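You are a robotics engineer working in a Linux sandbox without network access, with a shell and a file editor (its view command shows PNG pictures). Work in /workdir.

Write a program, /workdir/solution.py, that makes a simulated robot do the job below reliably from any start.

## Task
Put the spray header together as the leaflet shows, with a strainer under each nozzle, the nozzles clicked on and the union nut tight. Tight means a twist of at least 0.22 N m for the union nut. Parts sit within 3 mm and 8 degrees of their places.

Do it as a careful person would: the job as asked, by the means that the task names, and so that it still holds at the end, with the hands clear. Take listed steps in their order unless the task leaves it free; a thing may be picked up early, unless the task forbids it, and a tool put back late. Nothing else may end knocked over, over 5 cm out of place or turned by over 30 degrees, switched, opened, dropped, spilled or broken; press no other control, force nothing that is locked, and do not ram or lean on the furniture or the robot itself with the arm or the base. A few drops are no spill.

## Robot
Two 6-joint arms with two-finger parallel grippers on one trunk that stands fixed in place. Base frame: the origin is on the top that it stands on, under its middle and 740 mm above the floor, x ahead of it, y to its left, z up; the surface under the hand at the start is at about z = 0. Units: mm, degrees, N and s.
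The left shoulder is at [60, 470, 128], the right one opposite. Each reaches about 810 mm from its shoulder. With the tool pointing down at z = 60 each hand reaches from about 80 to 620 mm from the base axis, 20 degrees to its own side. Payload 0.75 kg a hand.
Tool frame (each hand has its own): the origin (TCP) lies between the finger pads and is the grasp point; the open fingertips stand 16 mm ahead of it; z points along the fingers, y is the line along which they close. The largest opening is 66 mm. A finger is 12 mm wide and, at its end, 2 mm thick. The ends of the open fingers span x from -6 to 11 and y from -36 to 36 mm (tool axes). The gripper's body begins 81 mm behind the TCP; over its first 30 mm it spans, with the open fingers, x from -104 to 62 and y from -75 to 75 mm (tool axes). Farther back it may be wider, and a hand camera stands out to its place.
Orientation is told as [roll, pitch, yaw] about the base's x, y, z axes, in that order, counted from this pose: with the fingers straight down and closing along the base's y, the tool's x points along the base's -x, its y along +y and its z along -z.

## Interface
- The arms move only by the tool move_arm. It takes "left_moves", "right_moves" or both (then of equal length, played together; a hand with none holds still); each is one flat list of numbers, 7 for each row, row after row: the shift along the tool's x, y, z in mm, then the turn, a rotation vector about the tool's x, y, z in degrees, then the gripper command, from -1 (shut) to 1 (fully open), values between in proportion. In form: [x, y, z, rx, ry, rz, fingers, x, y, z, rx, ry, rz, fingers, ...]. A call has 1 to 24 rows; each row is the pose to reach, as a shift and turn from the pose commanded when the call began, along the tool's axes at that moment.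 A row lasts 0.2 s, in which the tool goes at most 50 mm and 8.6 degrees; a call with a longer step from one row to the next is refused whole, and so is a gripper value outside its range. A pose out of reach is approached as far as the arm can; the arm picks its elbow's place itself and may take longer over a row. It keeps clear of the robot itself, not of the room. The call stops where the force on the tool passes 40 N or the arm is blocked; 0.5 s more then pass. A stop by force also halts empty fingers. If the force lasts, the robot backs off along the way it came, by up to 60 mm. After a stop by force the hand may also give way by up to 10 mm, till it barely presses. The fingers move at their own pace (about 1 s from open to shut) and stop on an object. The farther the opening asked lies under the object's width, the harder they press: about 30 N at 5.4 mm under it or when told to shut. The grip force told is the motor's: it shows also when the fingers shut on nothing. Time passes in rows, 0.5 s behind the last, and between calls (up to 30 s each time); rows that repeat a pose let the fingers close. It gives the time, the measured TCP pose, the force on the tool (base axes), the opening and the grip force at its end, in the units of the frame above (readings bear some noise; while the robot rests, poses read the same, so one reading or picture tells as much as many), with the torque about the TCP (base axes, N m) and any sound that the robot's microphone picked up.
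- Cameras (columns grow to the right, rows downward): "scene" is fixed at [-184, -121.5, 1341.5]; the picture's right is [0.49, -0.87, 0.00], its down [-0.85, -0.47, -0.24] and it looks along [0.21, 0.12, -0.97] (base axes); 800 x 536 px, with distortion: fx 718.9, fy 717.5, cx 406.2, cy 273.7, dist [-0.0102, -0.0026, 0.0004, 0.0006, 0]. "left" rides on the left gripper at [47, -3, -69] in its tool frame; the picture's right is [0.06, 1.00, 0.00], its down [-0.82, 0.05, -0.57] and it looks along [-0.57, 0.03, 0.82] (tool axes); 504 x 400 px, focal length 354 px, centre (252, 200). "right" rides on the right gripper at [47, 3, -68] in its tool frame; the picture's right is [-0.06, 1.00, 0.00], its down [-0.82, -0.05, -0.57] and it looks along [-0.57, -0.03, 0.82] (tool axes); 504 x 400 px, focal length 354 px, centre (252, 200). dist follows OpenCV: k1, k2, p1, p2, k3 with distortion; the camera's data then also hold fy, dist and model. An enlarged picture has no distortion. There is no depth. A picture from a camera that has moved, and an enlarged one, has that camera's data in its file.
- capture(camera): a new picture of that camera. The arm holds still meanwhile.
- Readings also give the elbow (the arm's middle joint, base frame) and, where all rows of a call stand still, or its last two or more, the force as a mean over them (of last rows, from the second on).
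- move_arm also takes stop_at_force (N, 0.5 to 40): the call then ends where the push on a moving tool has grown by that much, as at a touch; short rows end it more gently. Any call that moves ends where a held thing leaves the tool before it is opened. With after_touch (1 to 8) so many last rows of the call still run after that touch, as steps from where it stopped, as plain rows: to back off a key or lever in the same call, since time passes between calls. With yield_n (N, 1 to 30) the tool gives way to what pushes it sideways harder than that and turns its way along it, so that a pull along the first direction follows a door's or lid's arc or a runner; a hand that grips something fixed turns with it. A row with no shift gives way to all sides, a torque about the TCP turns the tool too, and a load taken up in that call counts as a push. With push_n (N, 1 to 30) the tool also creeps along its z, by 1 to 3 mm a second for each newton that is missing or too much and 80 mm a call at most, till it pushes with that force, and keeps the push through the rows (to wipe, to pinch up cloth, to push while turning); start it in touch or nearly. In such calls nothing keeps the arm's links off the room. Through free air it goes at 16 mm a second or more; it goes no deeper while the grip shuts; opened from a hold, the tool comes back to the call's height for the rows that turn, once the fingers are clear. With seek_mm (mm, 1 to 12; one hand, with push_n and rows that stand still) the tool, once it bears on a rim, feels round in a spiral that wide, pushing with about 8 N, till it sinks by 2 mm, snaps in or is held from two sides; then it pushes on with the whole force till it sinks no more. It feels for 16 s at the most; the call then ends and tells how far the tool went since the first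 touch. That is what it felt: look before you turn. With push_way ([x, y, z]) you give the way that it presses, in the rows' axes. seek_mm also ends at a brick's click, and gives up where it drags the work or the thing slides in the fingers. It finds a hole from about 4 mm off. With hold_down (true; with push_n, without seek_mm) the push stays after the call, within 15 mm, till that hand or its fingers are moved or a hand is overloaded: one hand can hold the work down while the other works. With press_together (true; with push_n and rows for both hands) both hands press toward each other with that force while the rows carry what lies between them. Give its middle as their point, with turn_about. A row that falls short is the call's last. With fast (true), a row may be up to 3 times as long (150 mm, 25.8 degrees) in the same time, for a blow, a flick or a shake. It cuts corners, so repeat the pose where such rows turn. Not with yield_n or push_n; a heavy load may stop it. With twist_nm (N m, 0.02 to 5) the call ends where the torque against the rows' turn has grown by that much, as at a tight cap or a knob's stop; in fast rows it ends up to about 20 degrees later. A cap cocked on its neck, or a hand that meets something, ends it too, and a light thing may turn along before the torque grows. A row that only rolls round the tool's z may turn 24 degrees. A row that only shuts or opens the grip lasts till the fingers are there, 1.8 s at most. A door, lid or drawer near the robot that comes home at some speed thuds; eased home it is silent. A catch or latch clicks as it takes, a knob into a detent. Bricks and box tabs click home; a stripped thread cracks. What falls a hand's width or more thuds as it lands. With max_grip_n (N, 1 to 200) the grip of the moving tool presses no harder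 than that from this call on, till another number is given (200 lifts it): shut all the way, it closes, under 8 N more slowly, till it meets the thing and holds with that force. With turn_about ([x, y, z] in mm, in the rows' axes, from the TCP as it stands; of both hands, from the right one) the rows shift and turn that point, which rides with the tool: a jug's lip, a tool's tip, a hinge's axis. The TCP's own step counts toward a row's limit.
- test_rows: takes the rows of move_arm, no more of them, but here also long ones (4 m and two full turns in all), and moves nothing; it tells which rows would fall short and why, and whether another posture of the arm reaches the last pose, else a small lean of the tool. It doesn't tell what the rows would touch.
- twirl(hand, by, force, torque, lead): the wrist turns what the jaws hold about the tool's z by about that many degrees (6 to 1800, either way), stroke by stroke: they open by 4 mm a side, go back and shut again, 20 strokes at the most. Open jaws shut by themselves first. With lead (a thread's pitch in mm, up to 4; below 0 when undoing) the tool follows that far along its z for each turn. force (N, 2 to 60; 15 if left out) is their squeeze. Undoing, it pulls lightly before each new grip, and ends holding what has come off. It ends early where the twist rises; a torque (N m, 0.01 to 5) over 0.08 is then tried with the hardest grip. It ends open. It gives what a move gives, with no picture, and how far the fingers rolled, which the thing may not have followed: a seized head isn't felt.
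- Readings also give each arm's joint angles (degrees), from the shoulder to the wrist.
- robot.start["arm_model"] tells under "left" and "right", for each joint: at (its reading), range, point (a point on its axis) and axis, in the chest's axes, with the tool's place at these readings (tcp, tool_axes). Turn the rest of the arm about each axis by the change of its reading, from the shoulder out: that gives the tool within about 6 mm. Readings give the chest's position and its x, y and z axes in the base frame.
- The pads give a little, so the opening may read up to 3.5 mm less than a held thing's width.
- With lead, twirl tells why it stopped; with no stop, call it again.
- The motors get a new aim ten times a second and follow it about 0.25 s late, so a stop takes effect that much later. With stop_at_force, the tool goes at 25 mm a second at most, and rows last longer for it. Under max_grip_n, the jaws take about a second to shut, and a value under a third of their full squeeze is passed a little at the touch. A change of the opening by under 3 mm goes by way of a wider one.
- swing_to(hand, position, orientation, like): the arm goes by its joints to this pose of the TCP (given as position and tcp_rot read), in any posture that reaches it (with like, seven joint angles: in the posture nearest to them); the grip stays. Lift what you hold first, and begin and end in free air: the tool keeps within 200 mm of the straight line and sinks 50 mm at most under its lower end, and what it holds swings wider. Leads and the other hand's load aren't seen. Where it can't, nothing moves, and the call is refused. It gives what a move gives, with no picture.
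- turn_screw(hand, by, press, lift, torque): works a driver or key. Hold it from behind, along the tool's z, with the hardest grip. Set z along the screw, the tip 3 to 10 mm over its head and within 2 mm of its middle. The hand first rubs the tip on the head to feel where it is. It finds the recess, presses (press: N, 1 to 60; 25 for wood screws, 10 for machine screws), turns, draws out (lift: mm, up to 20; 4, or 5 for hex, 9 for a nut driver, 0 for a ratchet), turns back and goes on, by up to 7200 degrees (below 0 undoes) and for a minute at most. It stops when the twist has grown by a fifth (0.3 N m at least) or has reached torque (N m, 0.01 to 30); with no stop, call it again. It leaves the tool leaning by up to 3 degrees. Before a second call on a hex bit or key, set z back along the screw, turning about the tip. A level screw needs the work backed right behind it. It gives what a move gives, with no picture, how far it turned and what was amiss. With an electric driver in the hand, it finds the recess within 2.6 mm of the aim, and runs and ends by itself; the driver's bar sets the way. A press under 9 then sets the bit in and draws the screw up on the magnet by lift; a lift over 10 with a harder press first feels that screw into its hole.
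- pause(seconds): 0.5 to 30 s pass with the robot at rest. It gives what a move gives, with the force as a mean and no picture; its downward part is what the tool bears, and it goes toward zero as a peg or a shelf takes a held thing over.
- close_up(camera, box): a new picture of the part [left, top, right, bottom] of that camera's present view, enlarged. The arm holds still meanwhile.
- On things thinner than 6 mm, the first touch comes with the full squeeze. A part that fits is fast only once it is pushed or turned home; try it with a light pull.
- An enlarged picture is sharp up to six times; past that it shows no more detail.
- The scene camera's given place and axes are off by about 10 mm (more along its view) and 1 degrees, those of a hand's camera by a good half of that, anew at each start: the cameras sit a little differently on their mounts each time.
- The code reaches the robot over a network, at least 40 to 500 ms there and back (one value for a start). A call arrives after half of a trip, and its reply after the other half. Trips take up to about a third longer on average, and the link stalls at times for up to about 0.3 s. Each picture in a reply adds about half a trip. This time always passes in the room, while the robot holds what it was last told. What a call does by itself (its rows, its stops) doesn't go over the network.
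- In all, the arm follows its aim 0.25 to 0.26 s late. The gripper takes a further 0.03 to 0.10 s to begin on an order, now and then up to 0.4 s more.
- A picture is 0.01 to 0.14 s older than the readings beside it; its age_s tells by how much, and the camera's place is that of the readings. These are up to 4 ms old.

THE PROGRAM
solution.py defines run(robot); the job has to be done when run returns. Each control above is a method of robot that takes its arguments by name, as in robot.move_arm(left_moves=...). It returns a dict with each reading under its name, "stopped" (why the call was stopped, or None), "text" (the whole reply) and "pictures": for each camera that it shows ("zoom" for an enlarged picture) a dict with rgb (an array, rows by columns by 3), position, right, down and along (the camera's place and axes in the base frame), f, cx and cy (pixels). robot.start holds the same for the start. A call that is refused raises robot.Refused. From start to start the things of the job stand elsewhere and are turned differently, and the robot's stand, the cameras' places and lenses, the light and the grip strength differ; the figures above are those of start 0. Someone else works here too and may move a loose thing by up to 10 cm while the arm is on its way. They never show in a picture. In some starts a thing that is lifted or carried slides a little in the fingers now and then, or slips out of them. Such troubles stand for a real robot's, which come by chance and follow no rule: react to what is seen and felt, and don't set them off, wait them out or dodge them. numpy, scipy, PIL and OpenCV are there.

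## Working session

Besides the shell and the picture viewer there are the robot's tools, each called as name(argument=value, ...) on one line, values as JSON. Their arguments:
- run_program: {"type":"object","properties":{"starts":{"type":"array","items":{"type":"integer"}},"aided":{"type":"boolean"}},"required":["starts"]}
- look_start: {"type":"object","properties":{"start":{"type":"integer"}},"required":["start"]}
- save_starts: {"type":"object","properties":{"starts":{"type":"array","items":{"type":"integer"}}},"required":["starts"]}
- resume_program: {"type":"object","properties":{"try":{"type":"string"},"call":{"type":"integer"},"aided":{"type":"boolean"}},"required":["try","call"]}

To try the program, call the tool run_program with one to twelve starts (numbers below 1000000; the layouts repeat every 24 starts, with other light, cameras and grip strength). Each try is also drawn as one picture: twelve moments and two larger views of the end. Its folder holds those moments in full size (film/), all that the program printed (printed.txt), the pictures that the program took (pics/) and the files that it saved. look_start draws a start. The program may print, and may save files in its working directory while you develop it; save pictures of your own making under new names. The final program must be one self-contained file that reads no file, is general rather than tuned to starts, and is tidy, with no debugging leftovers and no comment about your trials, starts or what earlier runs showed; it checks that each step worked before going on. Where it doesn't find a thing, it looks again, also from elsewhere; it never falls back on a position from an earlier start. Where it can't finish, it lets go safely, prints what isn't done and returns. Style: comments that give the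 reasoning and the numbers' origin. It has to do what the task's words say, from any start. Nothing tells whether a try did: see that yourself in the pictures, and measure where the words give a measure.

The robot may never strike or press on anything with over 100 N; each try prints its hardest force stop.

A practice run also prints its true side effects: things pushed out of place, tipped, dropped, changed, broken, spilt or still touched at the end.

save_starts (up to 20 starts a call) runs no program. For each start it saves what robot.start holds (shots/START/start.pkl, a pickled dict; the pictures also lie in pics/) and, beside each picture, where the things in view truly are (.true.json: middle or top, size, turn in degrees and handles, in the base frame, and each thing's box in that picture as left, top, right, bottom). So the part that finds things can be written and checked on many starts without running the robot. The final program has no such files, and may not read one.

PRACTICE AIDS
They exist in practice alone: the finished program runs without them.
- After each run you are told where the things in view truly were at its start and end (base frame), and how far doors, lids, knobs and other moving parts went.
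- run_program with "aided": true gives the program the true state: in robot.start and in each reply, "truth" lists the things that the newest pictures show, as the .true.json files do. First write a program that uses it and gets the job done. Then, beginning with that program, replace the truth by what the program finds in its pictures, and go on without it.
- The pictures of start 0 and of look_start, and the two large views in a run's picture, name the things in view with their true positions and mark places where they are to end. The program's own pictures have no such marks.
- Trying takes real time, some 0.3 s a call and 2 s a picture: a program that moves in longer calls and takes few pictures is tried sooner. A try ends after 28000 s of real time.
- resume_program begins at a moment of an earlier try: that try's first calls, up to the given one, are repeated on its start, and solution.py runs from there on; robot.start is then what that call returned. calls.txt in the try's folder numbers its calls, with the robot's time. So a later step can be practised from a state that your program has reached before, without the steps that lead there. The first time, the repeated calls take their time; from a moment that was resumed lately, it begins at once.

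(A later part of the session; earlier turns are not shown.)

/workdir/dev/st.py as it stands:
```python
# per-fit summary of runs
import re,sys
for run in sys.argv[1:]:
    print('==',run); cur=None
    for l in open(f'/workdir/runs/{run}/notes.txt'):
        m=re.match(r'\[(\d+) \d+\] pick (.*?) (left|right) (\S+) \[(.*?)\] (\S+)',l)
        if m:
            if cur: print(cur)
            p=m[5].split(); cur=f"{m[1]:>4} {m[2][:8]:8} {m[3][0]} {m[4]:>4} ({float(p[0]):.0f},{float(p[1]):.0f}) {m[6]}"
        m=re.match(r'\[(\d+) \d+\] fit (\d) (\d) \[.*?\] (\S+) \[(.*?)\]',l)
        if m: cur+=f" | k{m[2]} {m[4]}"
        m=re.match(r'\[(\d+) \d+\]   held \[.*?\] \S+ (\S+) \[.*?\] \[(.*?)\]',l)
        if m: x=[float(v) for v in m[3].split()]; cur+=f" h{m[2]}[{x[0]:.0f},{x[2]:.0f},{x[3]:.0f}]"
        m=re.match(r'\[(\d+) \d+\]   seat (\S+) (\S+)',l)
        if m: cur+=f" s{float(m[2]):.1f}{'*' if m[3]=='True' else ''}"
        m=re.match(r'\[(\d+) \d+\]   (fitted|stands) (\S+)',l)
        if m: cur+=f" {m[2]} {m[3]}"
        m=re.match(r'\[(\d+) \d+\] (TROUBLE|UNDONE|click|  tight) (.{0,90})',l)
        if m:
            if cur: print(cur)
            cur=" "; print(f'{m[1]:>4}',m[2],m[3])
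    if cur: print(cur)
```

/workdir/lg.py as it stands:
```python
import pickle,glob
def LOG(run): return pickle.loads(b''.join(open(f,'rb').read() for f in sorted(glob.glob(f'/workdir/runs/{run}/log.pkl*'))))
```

```bash
cd /workdir; for r in 168039 720017 96035 7997 13338 21852 2968; do python3 dev/st.py 037_start$r; done | cut -c1-200
```

```text
== 037_start168039
 100 flow res l   12 (356,233) 0.93 | k8 0.92 h0.9[0,-0,-0] s-0.1 fitted 0.93
 127 washer   l   22 (339,112) 0.89 | k8 0.92 h0.59[0,-1,-3] s0.6 fitted 0.94
 151 hose tai l    0 (342,41) 0.88 | k8 0.83 h0.75[1,-1,0] s0.3 fitted 0.84
 175 union nu l  -22 (338,-33) 0.84 | k8 0.83 h0.77[-2,1,1] s-1.0 fitted 0.68
 293 strainer l    0 (190,385) 0.92 | k1 0.91 h0.69[-0,-0,-0] s0.3 fitted 0.88
 322 strainer l    0 (175,344) 0.9 | k0 0.91 h0.77[0,0,0] s-0.6 fitted 0.89
 356 strainer l    0 (230,369) 0.91 | k3 0.88 h0.77[-0,-1,0] s0.4 fitted 0.9
 389 strainer l    0 (215,328) 0.89 | k2 0.92 h0.67[0,-0,-0] s0.7 fitted 0.89
 412 strainer l    0 (272,354) 0.9 | k5 0.9 h0.8[-0,-1,0] s-0.0 fitted 0.89
 436 strainer l    0 (258,314) 0.89 | k4 0.87 h0.71[0,-0,0] s9.8 fitted 0.9
 459 strainer l  -12 (315,341) 0.86 | k7 0.83 h0.78[0,-1,0] s10.7 fitted 0.85
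 478 strainer l  -12 (300,299) 0.86 | k6 0.74 h0.81[0,-1,-0] s-0.3 fitted 0.84
 500 blue noz r  -22 (338,-130) 0.88 | k3 0.79 h0.79[0,-2,1] s8.9 s-1.8* fitted 0.84
 535 blue noz r  -12 (112,-241) 0.87 | k2 0.55 h0.88[-0,-1,1] s8.3 s-1.7* fitted 0.82
 565 blue noz r    0 (302,-215) 0.89 | k5 0.87 h0.85[1,-2,-0] s5.5 s-4.2* fitted 0.9
 603 blue noz r    0 (187,-292) 0.89 | k4 0.9 h0.79[0,-1,1] s6.2 s-2.5* fitted 0.86
 629 red nozz l  -22 (127,-134) 0.85 | k1 0.88 h0.67[-0,1,1] s7.8 s0.9 fitted 0.67
 673 click 1 2.01 True
 
 676 red nozz l  -22 (284,-122) 0.88 | k0 0.88 h0.76[0,-0,1] s8.2 s-2.4* fitted 0.78
 701 red nozz r    0 (210,-168) 0.9 | k7 0.88 h0.86[0,-2,0] s8.8 s-1.1* fitted 0.77
 728 red nozz r    0 (81,-188) 0.93 | k6 0.9 h0.86[-0,-1,0] s7.8 s-0.4* fitted 0.87
 774 UNDONE []
 
== 037_start720017
  89 flow res l   12 (379,173) 0.94 | k8 0.94 h0.87[-0,3,-0] s-0.1 fitted 0.94
 114 washer   l    0 (366,17) 0.92 | k8 0.92 h0.58[-0,3,-0] s-1.2 fitted 0.84
 136 hose tai l    0 (288,65) 0.9
 143 TROUBLE the hose tail was not gripped []
 
 193 hose tai r    0 (299,-20) 0.89 | k8 0.81 h0.75[-1,1,0] s-0.2 fitted 0.83
 211 union nu r    0 (337,-114) 0.79 | k8 0.85 h0.72[-2,2,0] s-1.4 fitted 0.71
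 323 strainer l    0 (158,288) 0.89 | k6 0.89 h0.8[1,-1,0] s1.2 fitted 0.9
 345 strainer l    0 (202,282) 0.87 | k7 0.91 h0.71[1,-1,0] s10.3 fitted 0.88
 368 strainer l    0 (152,244) 0.88 | k4 0.9 h0.82[1,-1,-0] s1.2 fitted 0.91
 390 strainer l    0 (196,238) 0.88 | k5 0.91 h0.73[0,-1,0] s1.4 fitted 0.88
 413 strainer l    0 (245,275) 0.86 | k2 0.84 h0.71[0,-1,-0] s10.9 fitted 0.87
 435 strainer l    0 (239,231) 0.87 | k3 0.89 h0.75[0,-1,-0] s-0.0 fitted 0.88
 456 strainer l  -12 (289,269) 0.88 | k0 0.83 h0.79[1,-1,0] s11.4 fitted 0.81
 479 strainer l  -12 (283,225) 0.86 | k1 0.78 h0.72[1,-1,-0] s0.9 fitted 0.86
 498 blue noz r  -12 (218,-169) 0.87 | k4 0.77 h0.82[-0,-1,1] s8.1 s-3.1* fitted 0.85
 528 blue noz r  -12 (68,-205) 0.92 | k5 0.76 h0.84[-1,-2,1] s10.4 | k5 0.81 h0.83[-0,-0,1] s7.2 s-3.6* fitted 0.76
 571 blue noz r    0 (348,-235) 0.89 | k2 0.91 h0.86[-1,-0,1] s7.5 s-2.9* fitted 0.83
 603 blue noz r    0 (197,-302) 0.91 | k3 0.92 h0.86[0,-1,1] s8.7 s-0.9* fitted 0.87
 632 red nozz r  -22 (25,-121) 0.89 | k6 0.84 h0.8[-0,-2,1] s6.3 s-1.4* fitted 0.88
 665 red nozz r  -22 (160,-163) 0.88 | k7 0.84 h0.84[0,-2,1] s7.6 s-0.9* fitted 0.85
 694 red nozz r    0 (314,-176) 0.87 | k0 0.94 h0.8[-1,-0,1] s7.1 s-1.0* fitted 0.86
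 728 red nozz r    0 (146,-258) 0.88 | k1 0.92 h0.84[-1,-2,1] s8.8 s-1.3* fitted 0.85
 774 UNDONE []
 
== 037_start96035
  90 flow res l    0 (282,247) 0.94 | k8 0.89 h0.8[0,-1,1] s-0.2 fitted 0.92
 114 washer   l    0 (310,186) 0.93 | k8 0.93 h0.59[-0,-1,0] s-0.2 fitted 0.83
 137 hose tai l    0 (310,66) 0.91 | k8 0.82 h0.76[1,-2,1] s1.1 fitted 0.86
 159 union nu l    0 (323,-16) 0.71 | k8 0.89 h0.72[0,-1,0] s-0.2 fitted 0.62
 285 strainer l    0 (185,348) 0.88 | k6 0.89 h0.79[-0,0,0] s0.5 fitted 0.89
 319 strainer l    0 (229,355) 0.86 | k7 0.91 h0.76[0,-1,1] s0.4 fitted 0.87
 352 strainer l    0 (192,304) 0.89 | k4 0.88 h0.83[0,0,0] s0.7 fitted 0.9
 377 strainer l    0 (236,312) 0.88 | k5 0.9 h0.71[1,-1,0] s0.4 fitted 0.91
 401 strainer l    0 (273,363) 0.87 | k2 0.9 h0.7[1,-2,0] s12.0 fitted 0.89
 422 strainer l    0 (279,319) 0.88 | k3 0.92 h0.74[1,-1,1] s0.5 fitted 0.91
 446 strainer l  -12 (316,370) 0.85 | k0 0.8 h0.82[0,-2,1] s3.1 fitted 0.87
 466 strainer l    0 (323,327) 0.87 | k1 0.88 h0.57[0,1,-3] s0.3 fitted 0.87
 490 blue noz l  -22 (139,-127) 0.88 | k4 0.88 h0.77[1,-1,1] s7.3 s0.7* fitted 0.8
 523 blue noz r  -22 (223,-198) 0.88 | k5 0.79 h0.75[-0,-2,3] s8.7 s-2.2* fitted 0.81
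 557 blue noz r    0 (369,-180) 0.9 | k2 0.9 h0.81[1,-1,0] s7.3 s-1.3* fitted 0.85
 588 blue noz r    0 (331,-257) 0.9 | k3 0.87 h0.82[0,-1,0] s12.0 | k3 0.82 h0.84[0,-0,-3] s6.5 s-2.4* fitted 0.78
 632 red nozz l    0 (80,-60) 0.93 | k6 0.89 h0.85[0,-1,1] s6.8 s-1.6* fitted 0.88
 656 red nozz l  -22 (253,-124) 0.89 | k7 0.87 h0.81[0,-2,1] s8.1 s-2.9* fitted 0.73
 687 red nozz r    0 (318,-121) 0.9 | k0 0.88 h0.84[0,-1,1] s6.3 s-1.4* fitted 0.86
 718 red nozz r    0 (136,-201) 0.89 | k1 0.9 h0.8[-0,-1,0] s7.1 s-1.2* fitted 0.89
 765 UNDONE []
 
== 037_start7997
  88 flow res l    0 (355,198) 0.94 | k8 0.91 h0.84[-0,0,0] s-0.5 fitted 0.91
 114 washer   l    0 (341,146) 0.93 | k8 0.93 h0.61[-0,0,-1] s-1.0 fitted 0.85
 139 hose tai l    0 (337,32) 0.89 | k8 0.84 h0.69[1,-2,1] s0.0 fitted 0.88
 163 union nu r  -22 (347,-55) 0.82 | k8 0.8 h0.75[-0,-1,0] s0.6 fitted 0.68
 271 strainer l   12 (138,383) 0.94
 276 TROUBLE the left hand came too close to the robot []
 
 334 strainer l   12 (137,384) 0.94
 339 TROUBLE the left hand came too close to the robot []
 
 410 strainer l   22 (138,383) 0.96
 419 TROUBLE the left hand came too close to the robot []
  h0.8[-0,0,0] stands -0.36
 498 strainer l    0 (130,341) 0.89 | k7 0.91 h0.7[-0,-1,1] s0.1 fitted 0.88
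 540 strainer l    0 (181,378) 0.87 | k6 0.86 h0.71[-0,-1,0] s0.9 fitted 0.88
 573 strainer l    0 (174,334) 0.9 | k5 0.89 h0.74[-0,-0,0] s-0.1 fitted 0.88
 609 strainer l    0 (224,371) 0.9 | k4 0.89 h0.82[-0,-0,-0] s0.1 fitted 0.89
 643 strainer l    0 (218,328) 0.88 | k3 0.87 h0.75[-0,-0,-0] s0.8 fitted 0.89
 676 strainer l    0 (268,365) 0.91 | k2 0.86 h0.77[0,-1,-0] s1.1 fitted 0.88
 697 strainer l    0 (261,321) 0.88 | k1 0.89 h0.79[0,-0,0] s0.9 fitted 0.9
 716 strainer l    0 (241,280) 0.88 | k0 0.86 h0.75[-0,-0,-0] s14.2 fitted 0.88
 739 blue noz l    0 (139,-64) 0.88 | k5 0.92 h0.79[1,-2,1] s11.2 | k5 0.88 h0.64[-0,1,-5] s6.7 s0.6* fitted 0.86
 783 blue noz r    0 (155,-243) 0.87 h0.85[-1,-1,1] stands 1.38
 812 blue noz l    0 (340,19) 0.9 | k4 0.88 h0.75[1,-3,0] s8.3 s0.8* fitted 0.85
 842 blue noz r    0 (257,-227) 0.9 | k3 0.92 h0.85[0,-2,1] s6.7 s2.3* fitted 0.86
 870 blue noz r  -22 (340,-199) 0.83 | k2 0.79 h0.81[-0,-3,1] s8.7 s1.9* fitted 0.87
 903 red nozz l  -12 (269,-90) 0.83 | k7 0.88 h0.85[2,-4,2] s6.0 s0.0* fitted 0.79
 926 red nozz l  -12 (81,-139) 0.0
 926 TROUBLE the red nozzle is not at [  81. -139.] []
 
 953 red nozz l  -22 (136,-128) 0.79 | k6 0.88 h0.7[0,-3,2] s8.8 s0.1* fitted 0.84
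 983 red nozz r    0 (210,-147) 0.88 | k1 0.93 h0.81[-0,-1,-0] s12.7 | k1 0.76 h0.85[0,-0,1] s6.3 s1.1* fitted 0.84
1019 red nozz r    0 (146,-184) 0.9 | k0 0.95 h0.81[-0,-1,0] s6.9 s1.3* fitted 0.84
1062 UNDONE []
 
== 037_start13338
  88 flow res l   12 (363,237) 0.93 | k8 0.92 h0.88[1,-1,-0] s0.2 fitted 0.92
 112 washer   l    0 (341,156) 0.9 | k8 0.91 h0.69[-1,-0,1] s-0.4 fitted 0.85
 139 hose tai l   12 (364,59) 0.94 | k8 0.85 h0.77[1,-2,-0] s0.7 fitted 0.92
 160 union nu l  -12 (346,-13) 0.76 | k8 0.81 h0.72[0,-1,1] s-0.2 fitted 0.64
 288 strainer l    0 (158,371) 0.9
 295 TROUBLE the left hand came too close to the robot []
 
 347 strainer l    0 (158,371) 0.88
 353 TROUBLE the left hand came too close to the robot []
 
 417 strainer l   12 (158,371) 0.92 | k6 0.89 h0.79[0,-1,0] s0.4 fitted 0.86
 447 strainer l    0 (151,327) 0.89 | k7 0.89 h0.78[1,-1,0] s0.8 fitted 0.89
 477 strainer l    0 (202,365) 0.87 | k4 0.86 h0.78[1,-1,1] s10.8 fitted 0.88
 513 strainer l    0 (195,321) 0.87 | k5 0.9 h0.8[2,-1,-0] s0.7 fitted 0.88
 547 strainer l    0 (246,359) 0.86 | k2 0.84 h0.77[1,-1,0] s11.6 fitted 0.87
 569 strainer l    0 (239,315) 0.85 | k3 0.9 h0.64[1,-1,0] s0.3 fitted 0.89
 591 strainer l    0 (290,352) 0.83 | k0 0.84 h0.81[1,-1,-1] s1.2 fitted 0.86
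 614 strainer l    0 (283,308) 0.84 | k1 0.86 h0.77[1,-1,1] s11.3 fitted 0.87
 635 blue noz l  -12 (159,-108) 0.84 | k4 0.86 h0.86[1,-1,1] s7.2 s-0.4* fitted 0.77
 661 blue noz l  -22 (344,-102) 0.83 | k5 0.85 h0.78[2,-4,2] s12.8 | k5 0.83 h0.77[-0,0,-0] s7.1 s-0.8* fitted 0.81
 706 blue noz r  -12 (217,-158) 0.86 | k2 0.87 h0.82[1,-1,1] s8.3 s-7.2* fitted 0.72
 742 blue noz r    0 (157,-234) 0.88 | k3 0.7 h0.88[1,-2,1] s6.7 s-2.3* fitted 0.92
 771 red nozz l    0 (96,-17) 0.89 | k6 0.87 h0.85[-0,-0,2] s8.2 s-0.5* fitted 0.89
 799 red nozz l    0 (89,-80) 0.9 | k7 0.86 h0.82[2,-1,1] s6.6 s0.4* fitted 0.83
 828 red nozz r    0 (284,-79) 0.89 | k0 0.72 h0.85[0,0,0] s8.3 s0.3* fitted 0.91
 856 red nozz r    0 (79,-174) 0.92 | k1 0.89 h0.83[1,-2,0] s8.6 s-1.1* fitted 0.87
 900 UNDONE []
 
== 037_start21852
  91 flow res l    0 (295,78) 0.93 | k8 0.94 h0.86[-1,1,0] s1.4 fitted 0.93
 115 washer   l    0 (327,168) 0.94 | k8 0.9 h0.64[-1,2,3] s-0.1 fitted 0.87
 139 hose tai l    0 (365,59) 0.89 | k8 0.83 h0.79[0,-0,0] s-0.1 fitted 0.87
 161 union nu l  -12 (326,-34) 0.69 | k8 0.82 h0.68[-1,1,0] s-1.1 fitted 0.64
 278 strainer l    0 (178,405) 0.87
 285 TROUBLE the left hand came too close to the robot []
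 
 353 strainer l   12 (178,405) 0.91 | k7 0.87 h0.77[-0,-1,0] s0.3 fitted 0.85
 395 strainer l    0 (167,363) 0.9 | k6 0.91 h0.79[-0,-1,-0] s-0.1 fitted 0.86
 433 strainer l    0 (221,394) 0.86 | k5 0.92 h0.81[-0,-0,-0] s1.3 fitted 0.87
 468 strainer l    0 (210,351) 0.89 | k4 0.89 h0.81[-0,-0,-0] s0.7 fitted 0.87
 500 strainer l    0 (264,382) 0.87 | k3 0.9 h0.73[0,-0,-1] s0.4 fitted 0.86
 532 strainer l    0 (252,340) 0.86 | k2 0.88 h0.66[1,-0,-0] s-0.5 fitted 0.85
 555 strainer l    0 (306,371) 0.88 | k1 0.91 h0.69[-0,0,-1] s-0.1 fitted 0.86
 581 strainer l    0 (295,328) 0.85 | k0 0.88 h0.77[-1,0,-0] s10.8 fitted 0.86
 603 blue noz r  -22 (387,-122) 0.85 | k5 0.76 h0.8[0,-2,1] s8.6 s0.4* fitted 0.75
 636 blue noz r  -22 (209,-192) 0.89 | k4 0.67 h0.85[1,-3,1] s8.0 s0.7* fitted 0.86
 670 blue noz r    0 (344,-227) 0.9 | k3 0.88 h0.82[-0,-2,1] s12.2 | k3 0.67 h0.83[-0,0,-0] s12.7 | k3 0.8 h0.83[0,-0,0] s7.0 s-1.2* fitted 0.86
 733 blue noz r    0 (144,-290) 0.89 | k2 0.89 h0.83[-0,-2,2] s8.7 s1.2* fitted 0.83
 767 red nozz l   12 (68,-91) 0.94 | k7 0.92 h0.85[-0,-1,0] s7.8 s-0.3* fitted 0.92
 794 red nozz l  -22 (216,-122) 0.88 | k6 0.85 h0.77[-1,-1,0] s8.6 s0.5* fitted 0.83
 824 red nozz r    0 (58,-185) 0.9 | k1 0.89 h0.87[-0,-2,1] s7.4 s1.1* fitted 0.87
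 856 red nozz r    0 (279,-155) 0.9 | k0 0.87 h0.83[-0,-2,1] s6.7 s0.9* fitted 0.88
 903 UNDONE []
 
== 037_start2968
  89 flow res l   12 (362,202) 0.94 | k8 0.89 h0.81[0,0,-0] s1.3 fitted 0.92
 116 washer   l    0 (328,148) 0.9 | k8 0.92 h0.63[-1,0,-0] s-0.5 fitted 0.83
 142 hose tai l    0 (349,58) 0.87 | k8 0.81 h0.75[0,-2,-0] s0.9 fitted 0.86
 166 union nu l  -22 (340,-38) 0.68 | k8 0.83 h0.72[-0,-3,0] s-0.1 fitted 0.75
 310 strainer l   12 (101,339) 0.95 | k0 0.86 h0.73[1,-1,1] s1.3 fitted 0.96
 346 strainer l    0 (145,333) 0.87 | k1 0.87 h0.71[0,-1,0] s0.9 fitted 0.88
 379 strainer l    0 (95,296) 0.87 | k2 0.88 h0.67[0,-1,0] s0.9 fitted 0.88
 415 strainer l    0 (189,327) 0.88 | k3 0.84 h0.8[-0,-1,-0] s0.8 fitted 0.89
 449 strainer l    0 (138,289) 0.87 | k4 0.88 h0.75[0,-1,0] s12.3 fitted 0.88
 483 strainer l    0 (182,283) 0.88 | k5 0.85 h0.7[0,-1,-0] s13.3 fitted 0.88
 515 strainer l  -12 (231,321) 0.84 | k6 0.78 h0.76[0,-1,-0] s13.0 fitted 0.86
 537 strainer l  -12 (226,277) 0.86 | k7 0.82 h0.84[0,-1,-0] s14.8 fitted 0.83
 560 blue noz r  -22 (334,-170) 0.86 | k2 0.81 h0.69[-0,-1,1] s12.3 | k2 0.87 h0.6[0,0,-3] s12.3 | k2 0.82 h0.63[-0,0,-0] s12.8 s1.6* fitted 0.79
 616 blue noz r  -22 (281,-191) 0.87 | k3 0.78 h0.82[0,-2,1] s12.7 | k3 0.77 h0.82[0,-0,-0] s8.9 s-2.1 fitted 0.76
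 683 click 3 1.31 False
 
 692 blue noz r    0 (91,-257) 0.89 | k4 0.89 h0.82[0,-2,1] s6.3 s0.4* fitted 0.88
 720 blue noz r    0 (249,-278) 0.9 | k5 0.85 h0.83[-0,-1,1] s6.9 s-2.6* fitted 0.89
 752 red nozz l    0 (117,-25) 0.89 | k0 0.9 h0.83[0,-2,1] s8.5 s0.9* fitted 0.85
 781 red nozz l    0 (98,-82) 0.85 | k1 0.93 h0.83[3,-4,1] s7.3 s1.1* fitted 0.87
 811 red nozz r    0 (261,-129) 0.88 | k6 0.92 h0.87[1,-1,1] s7.7 s-0.4* fitted 0.84
 840 red nozz r    0 (167,-176) 0.9 | k7 0.91 h0.79[1,-1,1] s8.3 s0.1* fitted 0.88
 885 UNDONE []
 
```

```bash
cd /workdir; cat > tmp/a.py <<'E'
import sys; sys.path.insert(0,'/workdir')
from lg import LOG
import numpy as np
for run,lo,hi in (('037_start7997',262,278),('037_start7997',405,420),('037_start13338',284,296),('037_start21852',274,286)):
    L=LOG(run); print(run)
    for name,k,d in L:
        if lo<=d['n']<=hi:
            t=d.get('text','')
            if name=='test_rows': print(d['n'],name,len(k.get('left_moves',k.get('right_moves')))//7,t[:300].replace('\n',' | '))
            elif name=='move_arm': print(d['n'],name,len(k.get('left_moves',k.get('right_moves')))//7,d['left_position'],d['left_tcp_rot'],round(np.hypot(d['left_position'][0]-60,d['left_position'][1]-470),1),[l for l in t.split('\n') if 'body' in l or 'short' in l])
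E
python3 tmp/a.py
```

```text
037_start7997
264 test_rows 14 left hand would fall short: row 11, 12, 13, 14 (row 11: the arm would meet the robot's body; short by 11.0 mm and 0.0 degrees; no clear posture reaches the last pose from here; it does with the tool turned by [1.0, 30.0, -1.0] degrees about the base axes)
265 test_rows 14 every row is in reach
266 test_rows 14 every row is in reach
267 test_rows 14 left hand would fall short: row 11, 12, 13, 14 (row 11: the arm would meet the robot's body; short by 11.0 mm and 0.0 degrees; no clear posture reaches the last pose from here; it does with the tool turned by [1.0, 30.0, -1.0] degrees about the base axes)
268 test_rows 14 every row is in reach
269 test_rows 14 every row is in reach
270 move_arm 18 [149.1, 360.9, 79.5] [-1.3, 9.6, -48.0] 140.9 []
272 move_arm 3 [143.3, 369.0, 60.5] [-1.4, 9.6, -48.0] 130.9 []
273 move_arm 1 [142.5, 370.8, 49.2] [-1.2, 10.2, -47.6] 129.0 []
274 move_arm 3 [143.4, 372.3, 44.0] [-1.2, 10.3, -47.7] 128.5 []
275 move_arm 3 [143.3, 372.5, 43.8] [-1.2, 10.3, -47.7] 128.2 ["left hand out of reach, approached as far as the arm can: row 3 (row 3: the arm would meet the robot's body; short by 4.0 mm and 0.0 degrees)"]
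276 move_arm 1 [151.0, 364.9, 41.5] [-1.1, 10.8, -47.7] 139.0 []
277 move_arm 16 [298.7, 391.3, 236.7] [-2.3, -1.4, -0.7] 251.3 []
278 move_arm 16 [178.1, 32.0, 268.8] [-0.7, 8.1, -0.5] 453.6 []
037_start7997
405 test_rows 14 left hand would fall short: row 11, 12, 13, 14 (row 11: the arm would meet the robot's body; short by 9.0 mm and 0.0 degrees; another posture of the arm reaches the last pose)
406 test_rows 14 left hand would fall short: row 10, 11, 12, 13, 14 (row 10: the arm would meet the robot's body; short by 13.0 mm and 0.0 degrees; no clear posture reaches the last pose from here)
407 test_rows 14 every row is in reach
408 move_arm 21 [150.7, 351.0, 84.7] [-1.3, 19.6, -63.4] 149.6 []
409 move_arm 2 [150.0, 351.0, 73.8] [-1.3, 19.6, -63.4] 149.2 []
411 move_arm 3 [140.5, 367.5, 57.4] [-1.0, 19.8, -63.1] 130.3 []
412 move_arm 3 [139.3, 370.0, 49.0] [-1.0, 20.0, -63.0] 127.6 []
413 move_arm 3 [140.2, 369.4, 41.9] [-0.7, 20.5, -63.0] 128.7 []
414 move_arm 3 [140.0, 369.2, 36.7] [-0.7, 20.4, -63.1] 128.7 []
415 move_arm 3 [139.7, 369.6, 33.0] [-0.8, 20.1, -63.2] 128.2 []
416 move_arm 3 [139.8, 369.8, 30.3] [-0.8, 20.0, -63.3] 128.1 []
417 move_arm 1 [139.7, 370.4, 29.6] [-1.2, 20.3, -63.0] 127.6 []
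418 move_arm 21 [139.4, 371.6, 40.8] [-1.1, 20.7, -63.0] 126.4 ["left hand out of reach, approached as far as the arm can: row 1 (row 1: the arm would meet the robot's body; short by 24.0 mm and 0.0 degrees)"]
419 move_arm 1 [147.7, 361.8, 43.0] [-1.1, 20.6, -63.1] 139.3 []
420 move_arm 17 [26.1, 244.5, 153.7] [-1.1, -1.8, -90.9] 228.0 []
037_start13338
284 test_rows 14 every row is in reach
285 test_rows 14 every row is in reach
286 test_rows 14 every row is in reach
287 move_arm 18 [164.2, 372.3, 81.1] [2.1, -0.5, -46.8] 142.8 []
289 move_arm 3 [164.8, 375.5, 61.9] [2.1, -0.4, -47.3] 141.1 []
290 move_arm 1 [164.3, 375.7, 51.0] [2.1, -0.4, -47.3] 140.6 []
291 move_arm 3 [163.6, 374.3, 43.9] [2.6, -0.2, -47.1] 141.0 []
292 move_arm 3 [164.1, 374.8, 39.3] [2.1, 0.1, -47.3] 141.1 []
293 move_arm 3 [164.2, 374.9, 36.7] [2.1, 0.0, -47.3] 141.1 []
294 move_arm 3 [164.3, 374.8, 35.7] [2.1, 0.0, -47.3] 141.2 ["left hand out of reach, approached as far as the arm can: row 3 (row 3: the arm would meet the robot's body; short by 4.0 mm and 0.0 degrees)"]
295 move_arm 1 [169.9, 368.9, 31.4] [2.0, 1.0, -47.3] 149.3 []
296 move_arm 16 [293.7, 403.5, 236.9] [2.1, -0.8, -0.5] 243.0 []
037_start21852
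274 test_rows 14 every row is in reach
275 test_rows 14 every row is in reach
276 test_rows 14 every row is in reach
277 move_arm 21 [180.5, 402.2, 81.5] [-0.2, 0.0, -28.1] 138.3 []
279 move_arm 3 [181.2, 403.5, 61.9] [-0.2, 0.1, -27.6] 138.2 []
280 move_arm 3 [182.1, 404.0, 50.1] [0.2, 0.2, -28.0] 138.8 []
281 move_arm 3 [180.5, 403.9, 43.5] [0.2, 0.3, -27.9] 137.4 []
282 move_arm 3 [181.1, 403.8, 41.1] [0.2, 0.3, -28.0] 138.0 []
283 move_arm 3 [180.9, 403.9, 40.9] [0.2, 0.4, -28.0] 137.8 []
284 move_arm 3 [180.8, 404.0, 40.8] [0.2, 0.4, -28.0] 137.7 ["left hand out of reach, approached as far as the arm can: row 3 (row 3: the arm would meet the robot's body; short by 3.0 mm and 0.0 degrees)"]
285 move_arm 1 [188.6, 399.4, 36.5] [0.2, 1.2, -27.9] 146.7 []
286 move_arm 13 [296.7, 397.9, 236.9] [-0.1, -0.2, 0.7] 247.4 []
```

```bash
cd /workdir; awk -F'[][ ]' '$2>=705 && $2<=860' runs/037_start1226/notes.txt | grep -v -e found -e inspect | cut -c1-260
```

```text
[705 838]   seat 1.17 True [('blue nozzle', [147.0, 141.0, 41.0], 1, [25.0, 58.0], 121.0)]
[708 841]   fitted 0.81 [('blue nozzle', [147.0, 141.0, 41.0], 1, [25.0, 58.0], 121.0)]
[712 853] pick blue nozzle right 22 [  70.06 -207.11   12.      0.     22.    147.81] 0.9 [-0.5   4.99  0.  ]
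[717 860]   grip 25.7 [ 2.   -1.28 -4.68  0.58  0.67]
[720 866] fit 4 0 [240.05 137.5   31.29   0.    22.   238.55] 0.84 [-1.04  2.03  0.  ]
[721 866]   held [-5.01 -0.    5.84] 22 0.85 [0.85 0.85 0.85 0.85 0.85] [-0.72 -0.01 -0.99  1.14]
[722 869]   over [-2.38 -2.97 26.35  1.01 -2.4 ] [('blue nozzle', [229.0, 138.0, 66.0], 2, [49.0, 83.0], 165.0)]
[724 872]   seat 22.29 False [('blue nozzle', [232.0, 141.0, 62.0], 1, [45.0, 78.0], 164.0)]
[729 887] fit 4 1 [238.86 138.91  30.67   0.    23.14 -91.45] 0.86 [-0.56  2.02  0.  ]
[730 887]   held [-5.85 -0.01  4.75] 23.14 0.91 [0.9  0.91 0.91 0.91 0.9 ] [-0.   -0.06  0.05  0.07]
[732 891]   over [ 0.8  -1.12 27.27 -0.07 -0.66] [('blue nozzle', [233.0, 140.0, 67.0], 1, [50.0, 83.0], -165.0)]
[737 897]   seat 12.37 False [('blue nozzle', [230.0, 143.0, 52.0], 4, [34.0, 69.0], -163.0)]
[740 902] fit 4 2 [238.92 138.89  30.71   0.    23.21 -91.45] 0.77 [-0.51  1.29  0.  ]
[741 902]   held [-5.86 -0.07  4.79] 23.21 0.89 [0.89 0.89 0.89 0.53 0.25] [-0.39 -0.46  0.16  5.21]
[744 907]   over [-0.53 -1.69 25.11 -0.07 -0.84] [('blue nozzle', [231.0, 138.0, 64.0], 1, [48.0, 81.0], -162.0)]
[750 914]   seat 13.62 False [('blue nozzle', [234.0, 141.0, 53.0], 1, [36.0, 70.0], -163.0)]
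[751 931]   sought 13.47 None [('blue nozzle', [233.0, 143.0, 53.0], 2, [36.0, 70.0], -159.0)]
[754 936] fit 4 3 [239.38 139.15  31.03   0.    28.42 -91.45] 0.89 [-0.74  1.5   0.  ]
[755 936]   held [-6.65 -0.52  4.39] 28.42 0.92 [0.92 0.92 0.91 0.64 0.91] [-0.21  0.3  -0.41  1.19]
[758 941]   over [-0.08  0.42 28.55 -0.19  0.03] [('blue nozzle', [231.0, 140.0, 68.0], 1, [51.0, 84.0], -160.0)]
[765 950]   seat 13.81 False [('blue nozzle', [233.0, 141.0, 53.0], 1, [36.0, 70.0], -161.0)]
[766 967]   sought 13.03 None [('blue nozzle', [231.0, 144.0, 52.0], 4, [35.0, 70.0], -162.0)]
[769 972] fit 4 4 [239.1  139.54  30.78   0.    29.61 -91.45] 0.78 [-0.65  0.65  0.  ]
[770 972]   held [-6.95 -0.23  3.85] 29.61 0.89 [0.89 0.89 0.89 0.57 0.88] [-0.33  0.12 -0.21  3.85]
[773 977]   over [-0.37 -0.39 26.44 -0.1  -0.  ] [('blue nozzle', [231.0, 138.0, 65.0], 1, [48.0, 82.0], -159.0)]
[775 980]   seat 22.64 False [('blue nozzle', [233.0, 140.0, 61.0], 2, [44.0, 78.0], -160.0)]
[776 988]   sought 14.42 stopped in row 1 (right hand): it sank and bears again, or is held from two sides; the commanded pose is now the measured one [('blue nozzle', [236.0, 140.0, 53.0], 3, [36.0, 70.0], -157.0)]
[777 989] TROUBLE the blue nozzle does not go into its place []
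[779 992] put [320. 100.   0.] [320.85 104.46   6.79   0.    33.46 -99.52] False
[781 994] put [320.  60.   0.] [ 320.98   64.43    6.79    0.     33.46 -101.14] True
[782 994]   held [-7.53 -0.1   3.16] 33.46 0.92 [0.91 0.92 0.92 0.55 0.92] [ 0.01 -0.01  0.11 -0.  ]
[793 1010]   stands 2.7 0.92 [321.46  62.9    0.  ] [('blue nozzle', [314.0, 66.0, 17.0], 0, [0.0, 33.0], -168.0)]
[831 1071] pick blue nozzle left 0 [319.63  60.95  12.     0.     0.   -87.6 ] 0.91 [0.36 0.47 0.  ]
[837 1078]   grip 26.4 [ 0.81  0.23 -0.51  0.25  0.21]
[839 1081] fit 4 0 [238.3  133.76  35.49   0.     0.   -77.08] 0.86 [-1.12  1.17  0.  ]
[840 1081]   held [-0.24 -0.   11.49] 0 0.84 [0.84 0.84 0.84 0.84 0.84] [ 0.05  0.07 -1.6   1.16]
[844 1087]   over [ 1.06 -1.53 27.19  0.06 -0.54] [('blue nozzle', [231.0, 136.0, 67.0], 0, [51.0, 84.0], -157.0)]
[849 1093]   seat 12.43 False [('blue nozzle', [232.0, 135.0, 52.0], 1, [36.0, 69.0], -157.0)]
[852 1096] fit 4 1 [238.24 133.72  33.89   0.     1.16 -77.08] 0.87 [-1.34  1.04  0.  ]
[853 1096]   held [-0.42  0.07  9.88] 1.16 0.85 [0.85 0.84 0.84 0.84 0.84] [ 0.06  0.02 -0.03 -0.88]
[858 1103]   over [ 0.12 -0.57 28.34 -0.03  0.07] [('blue nozzle', [230.0, 137.0, 68.0], 1, [52.0, 85.0], -157.0)]
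```

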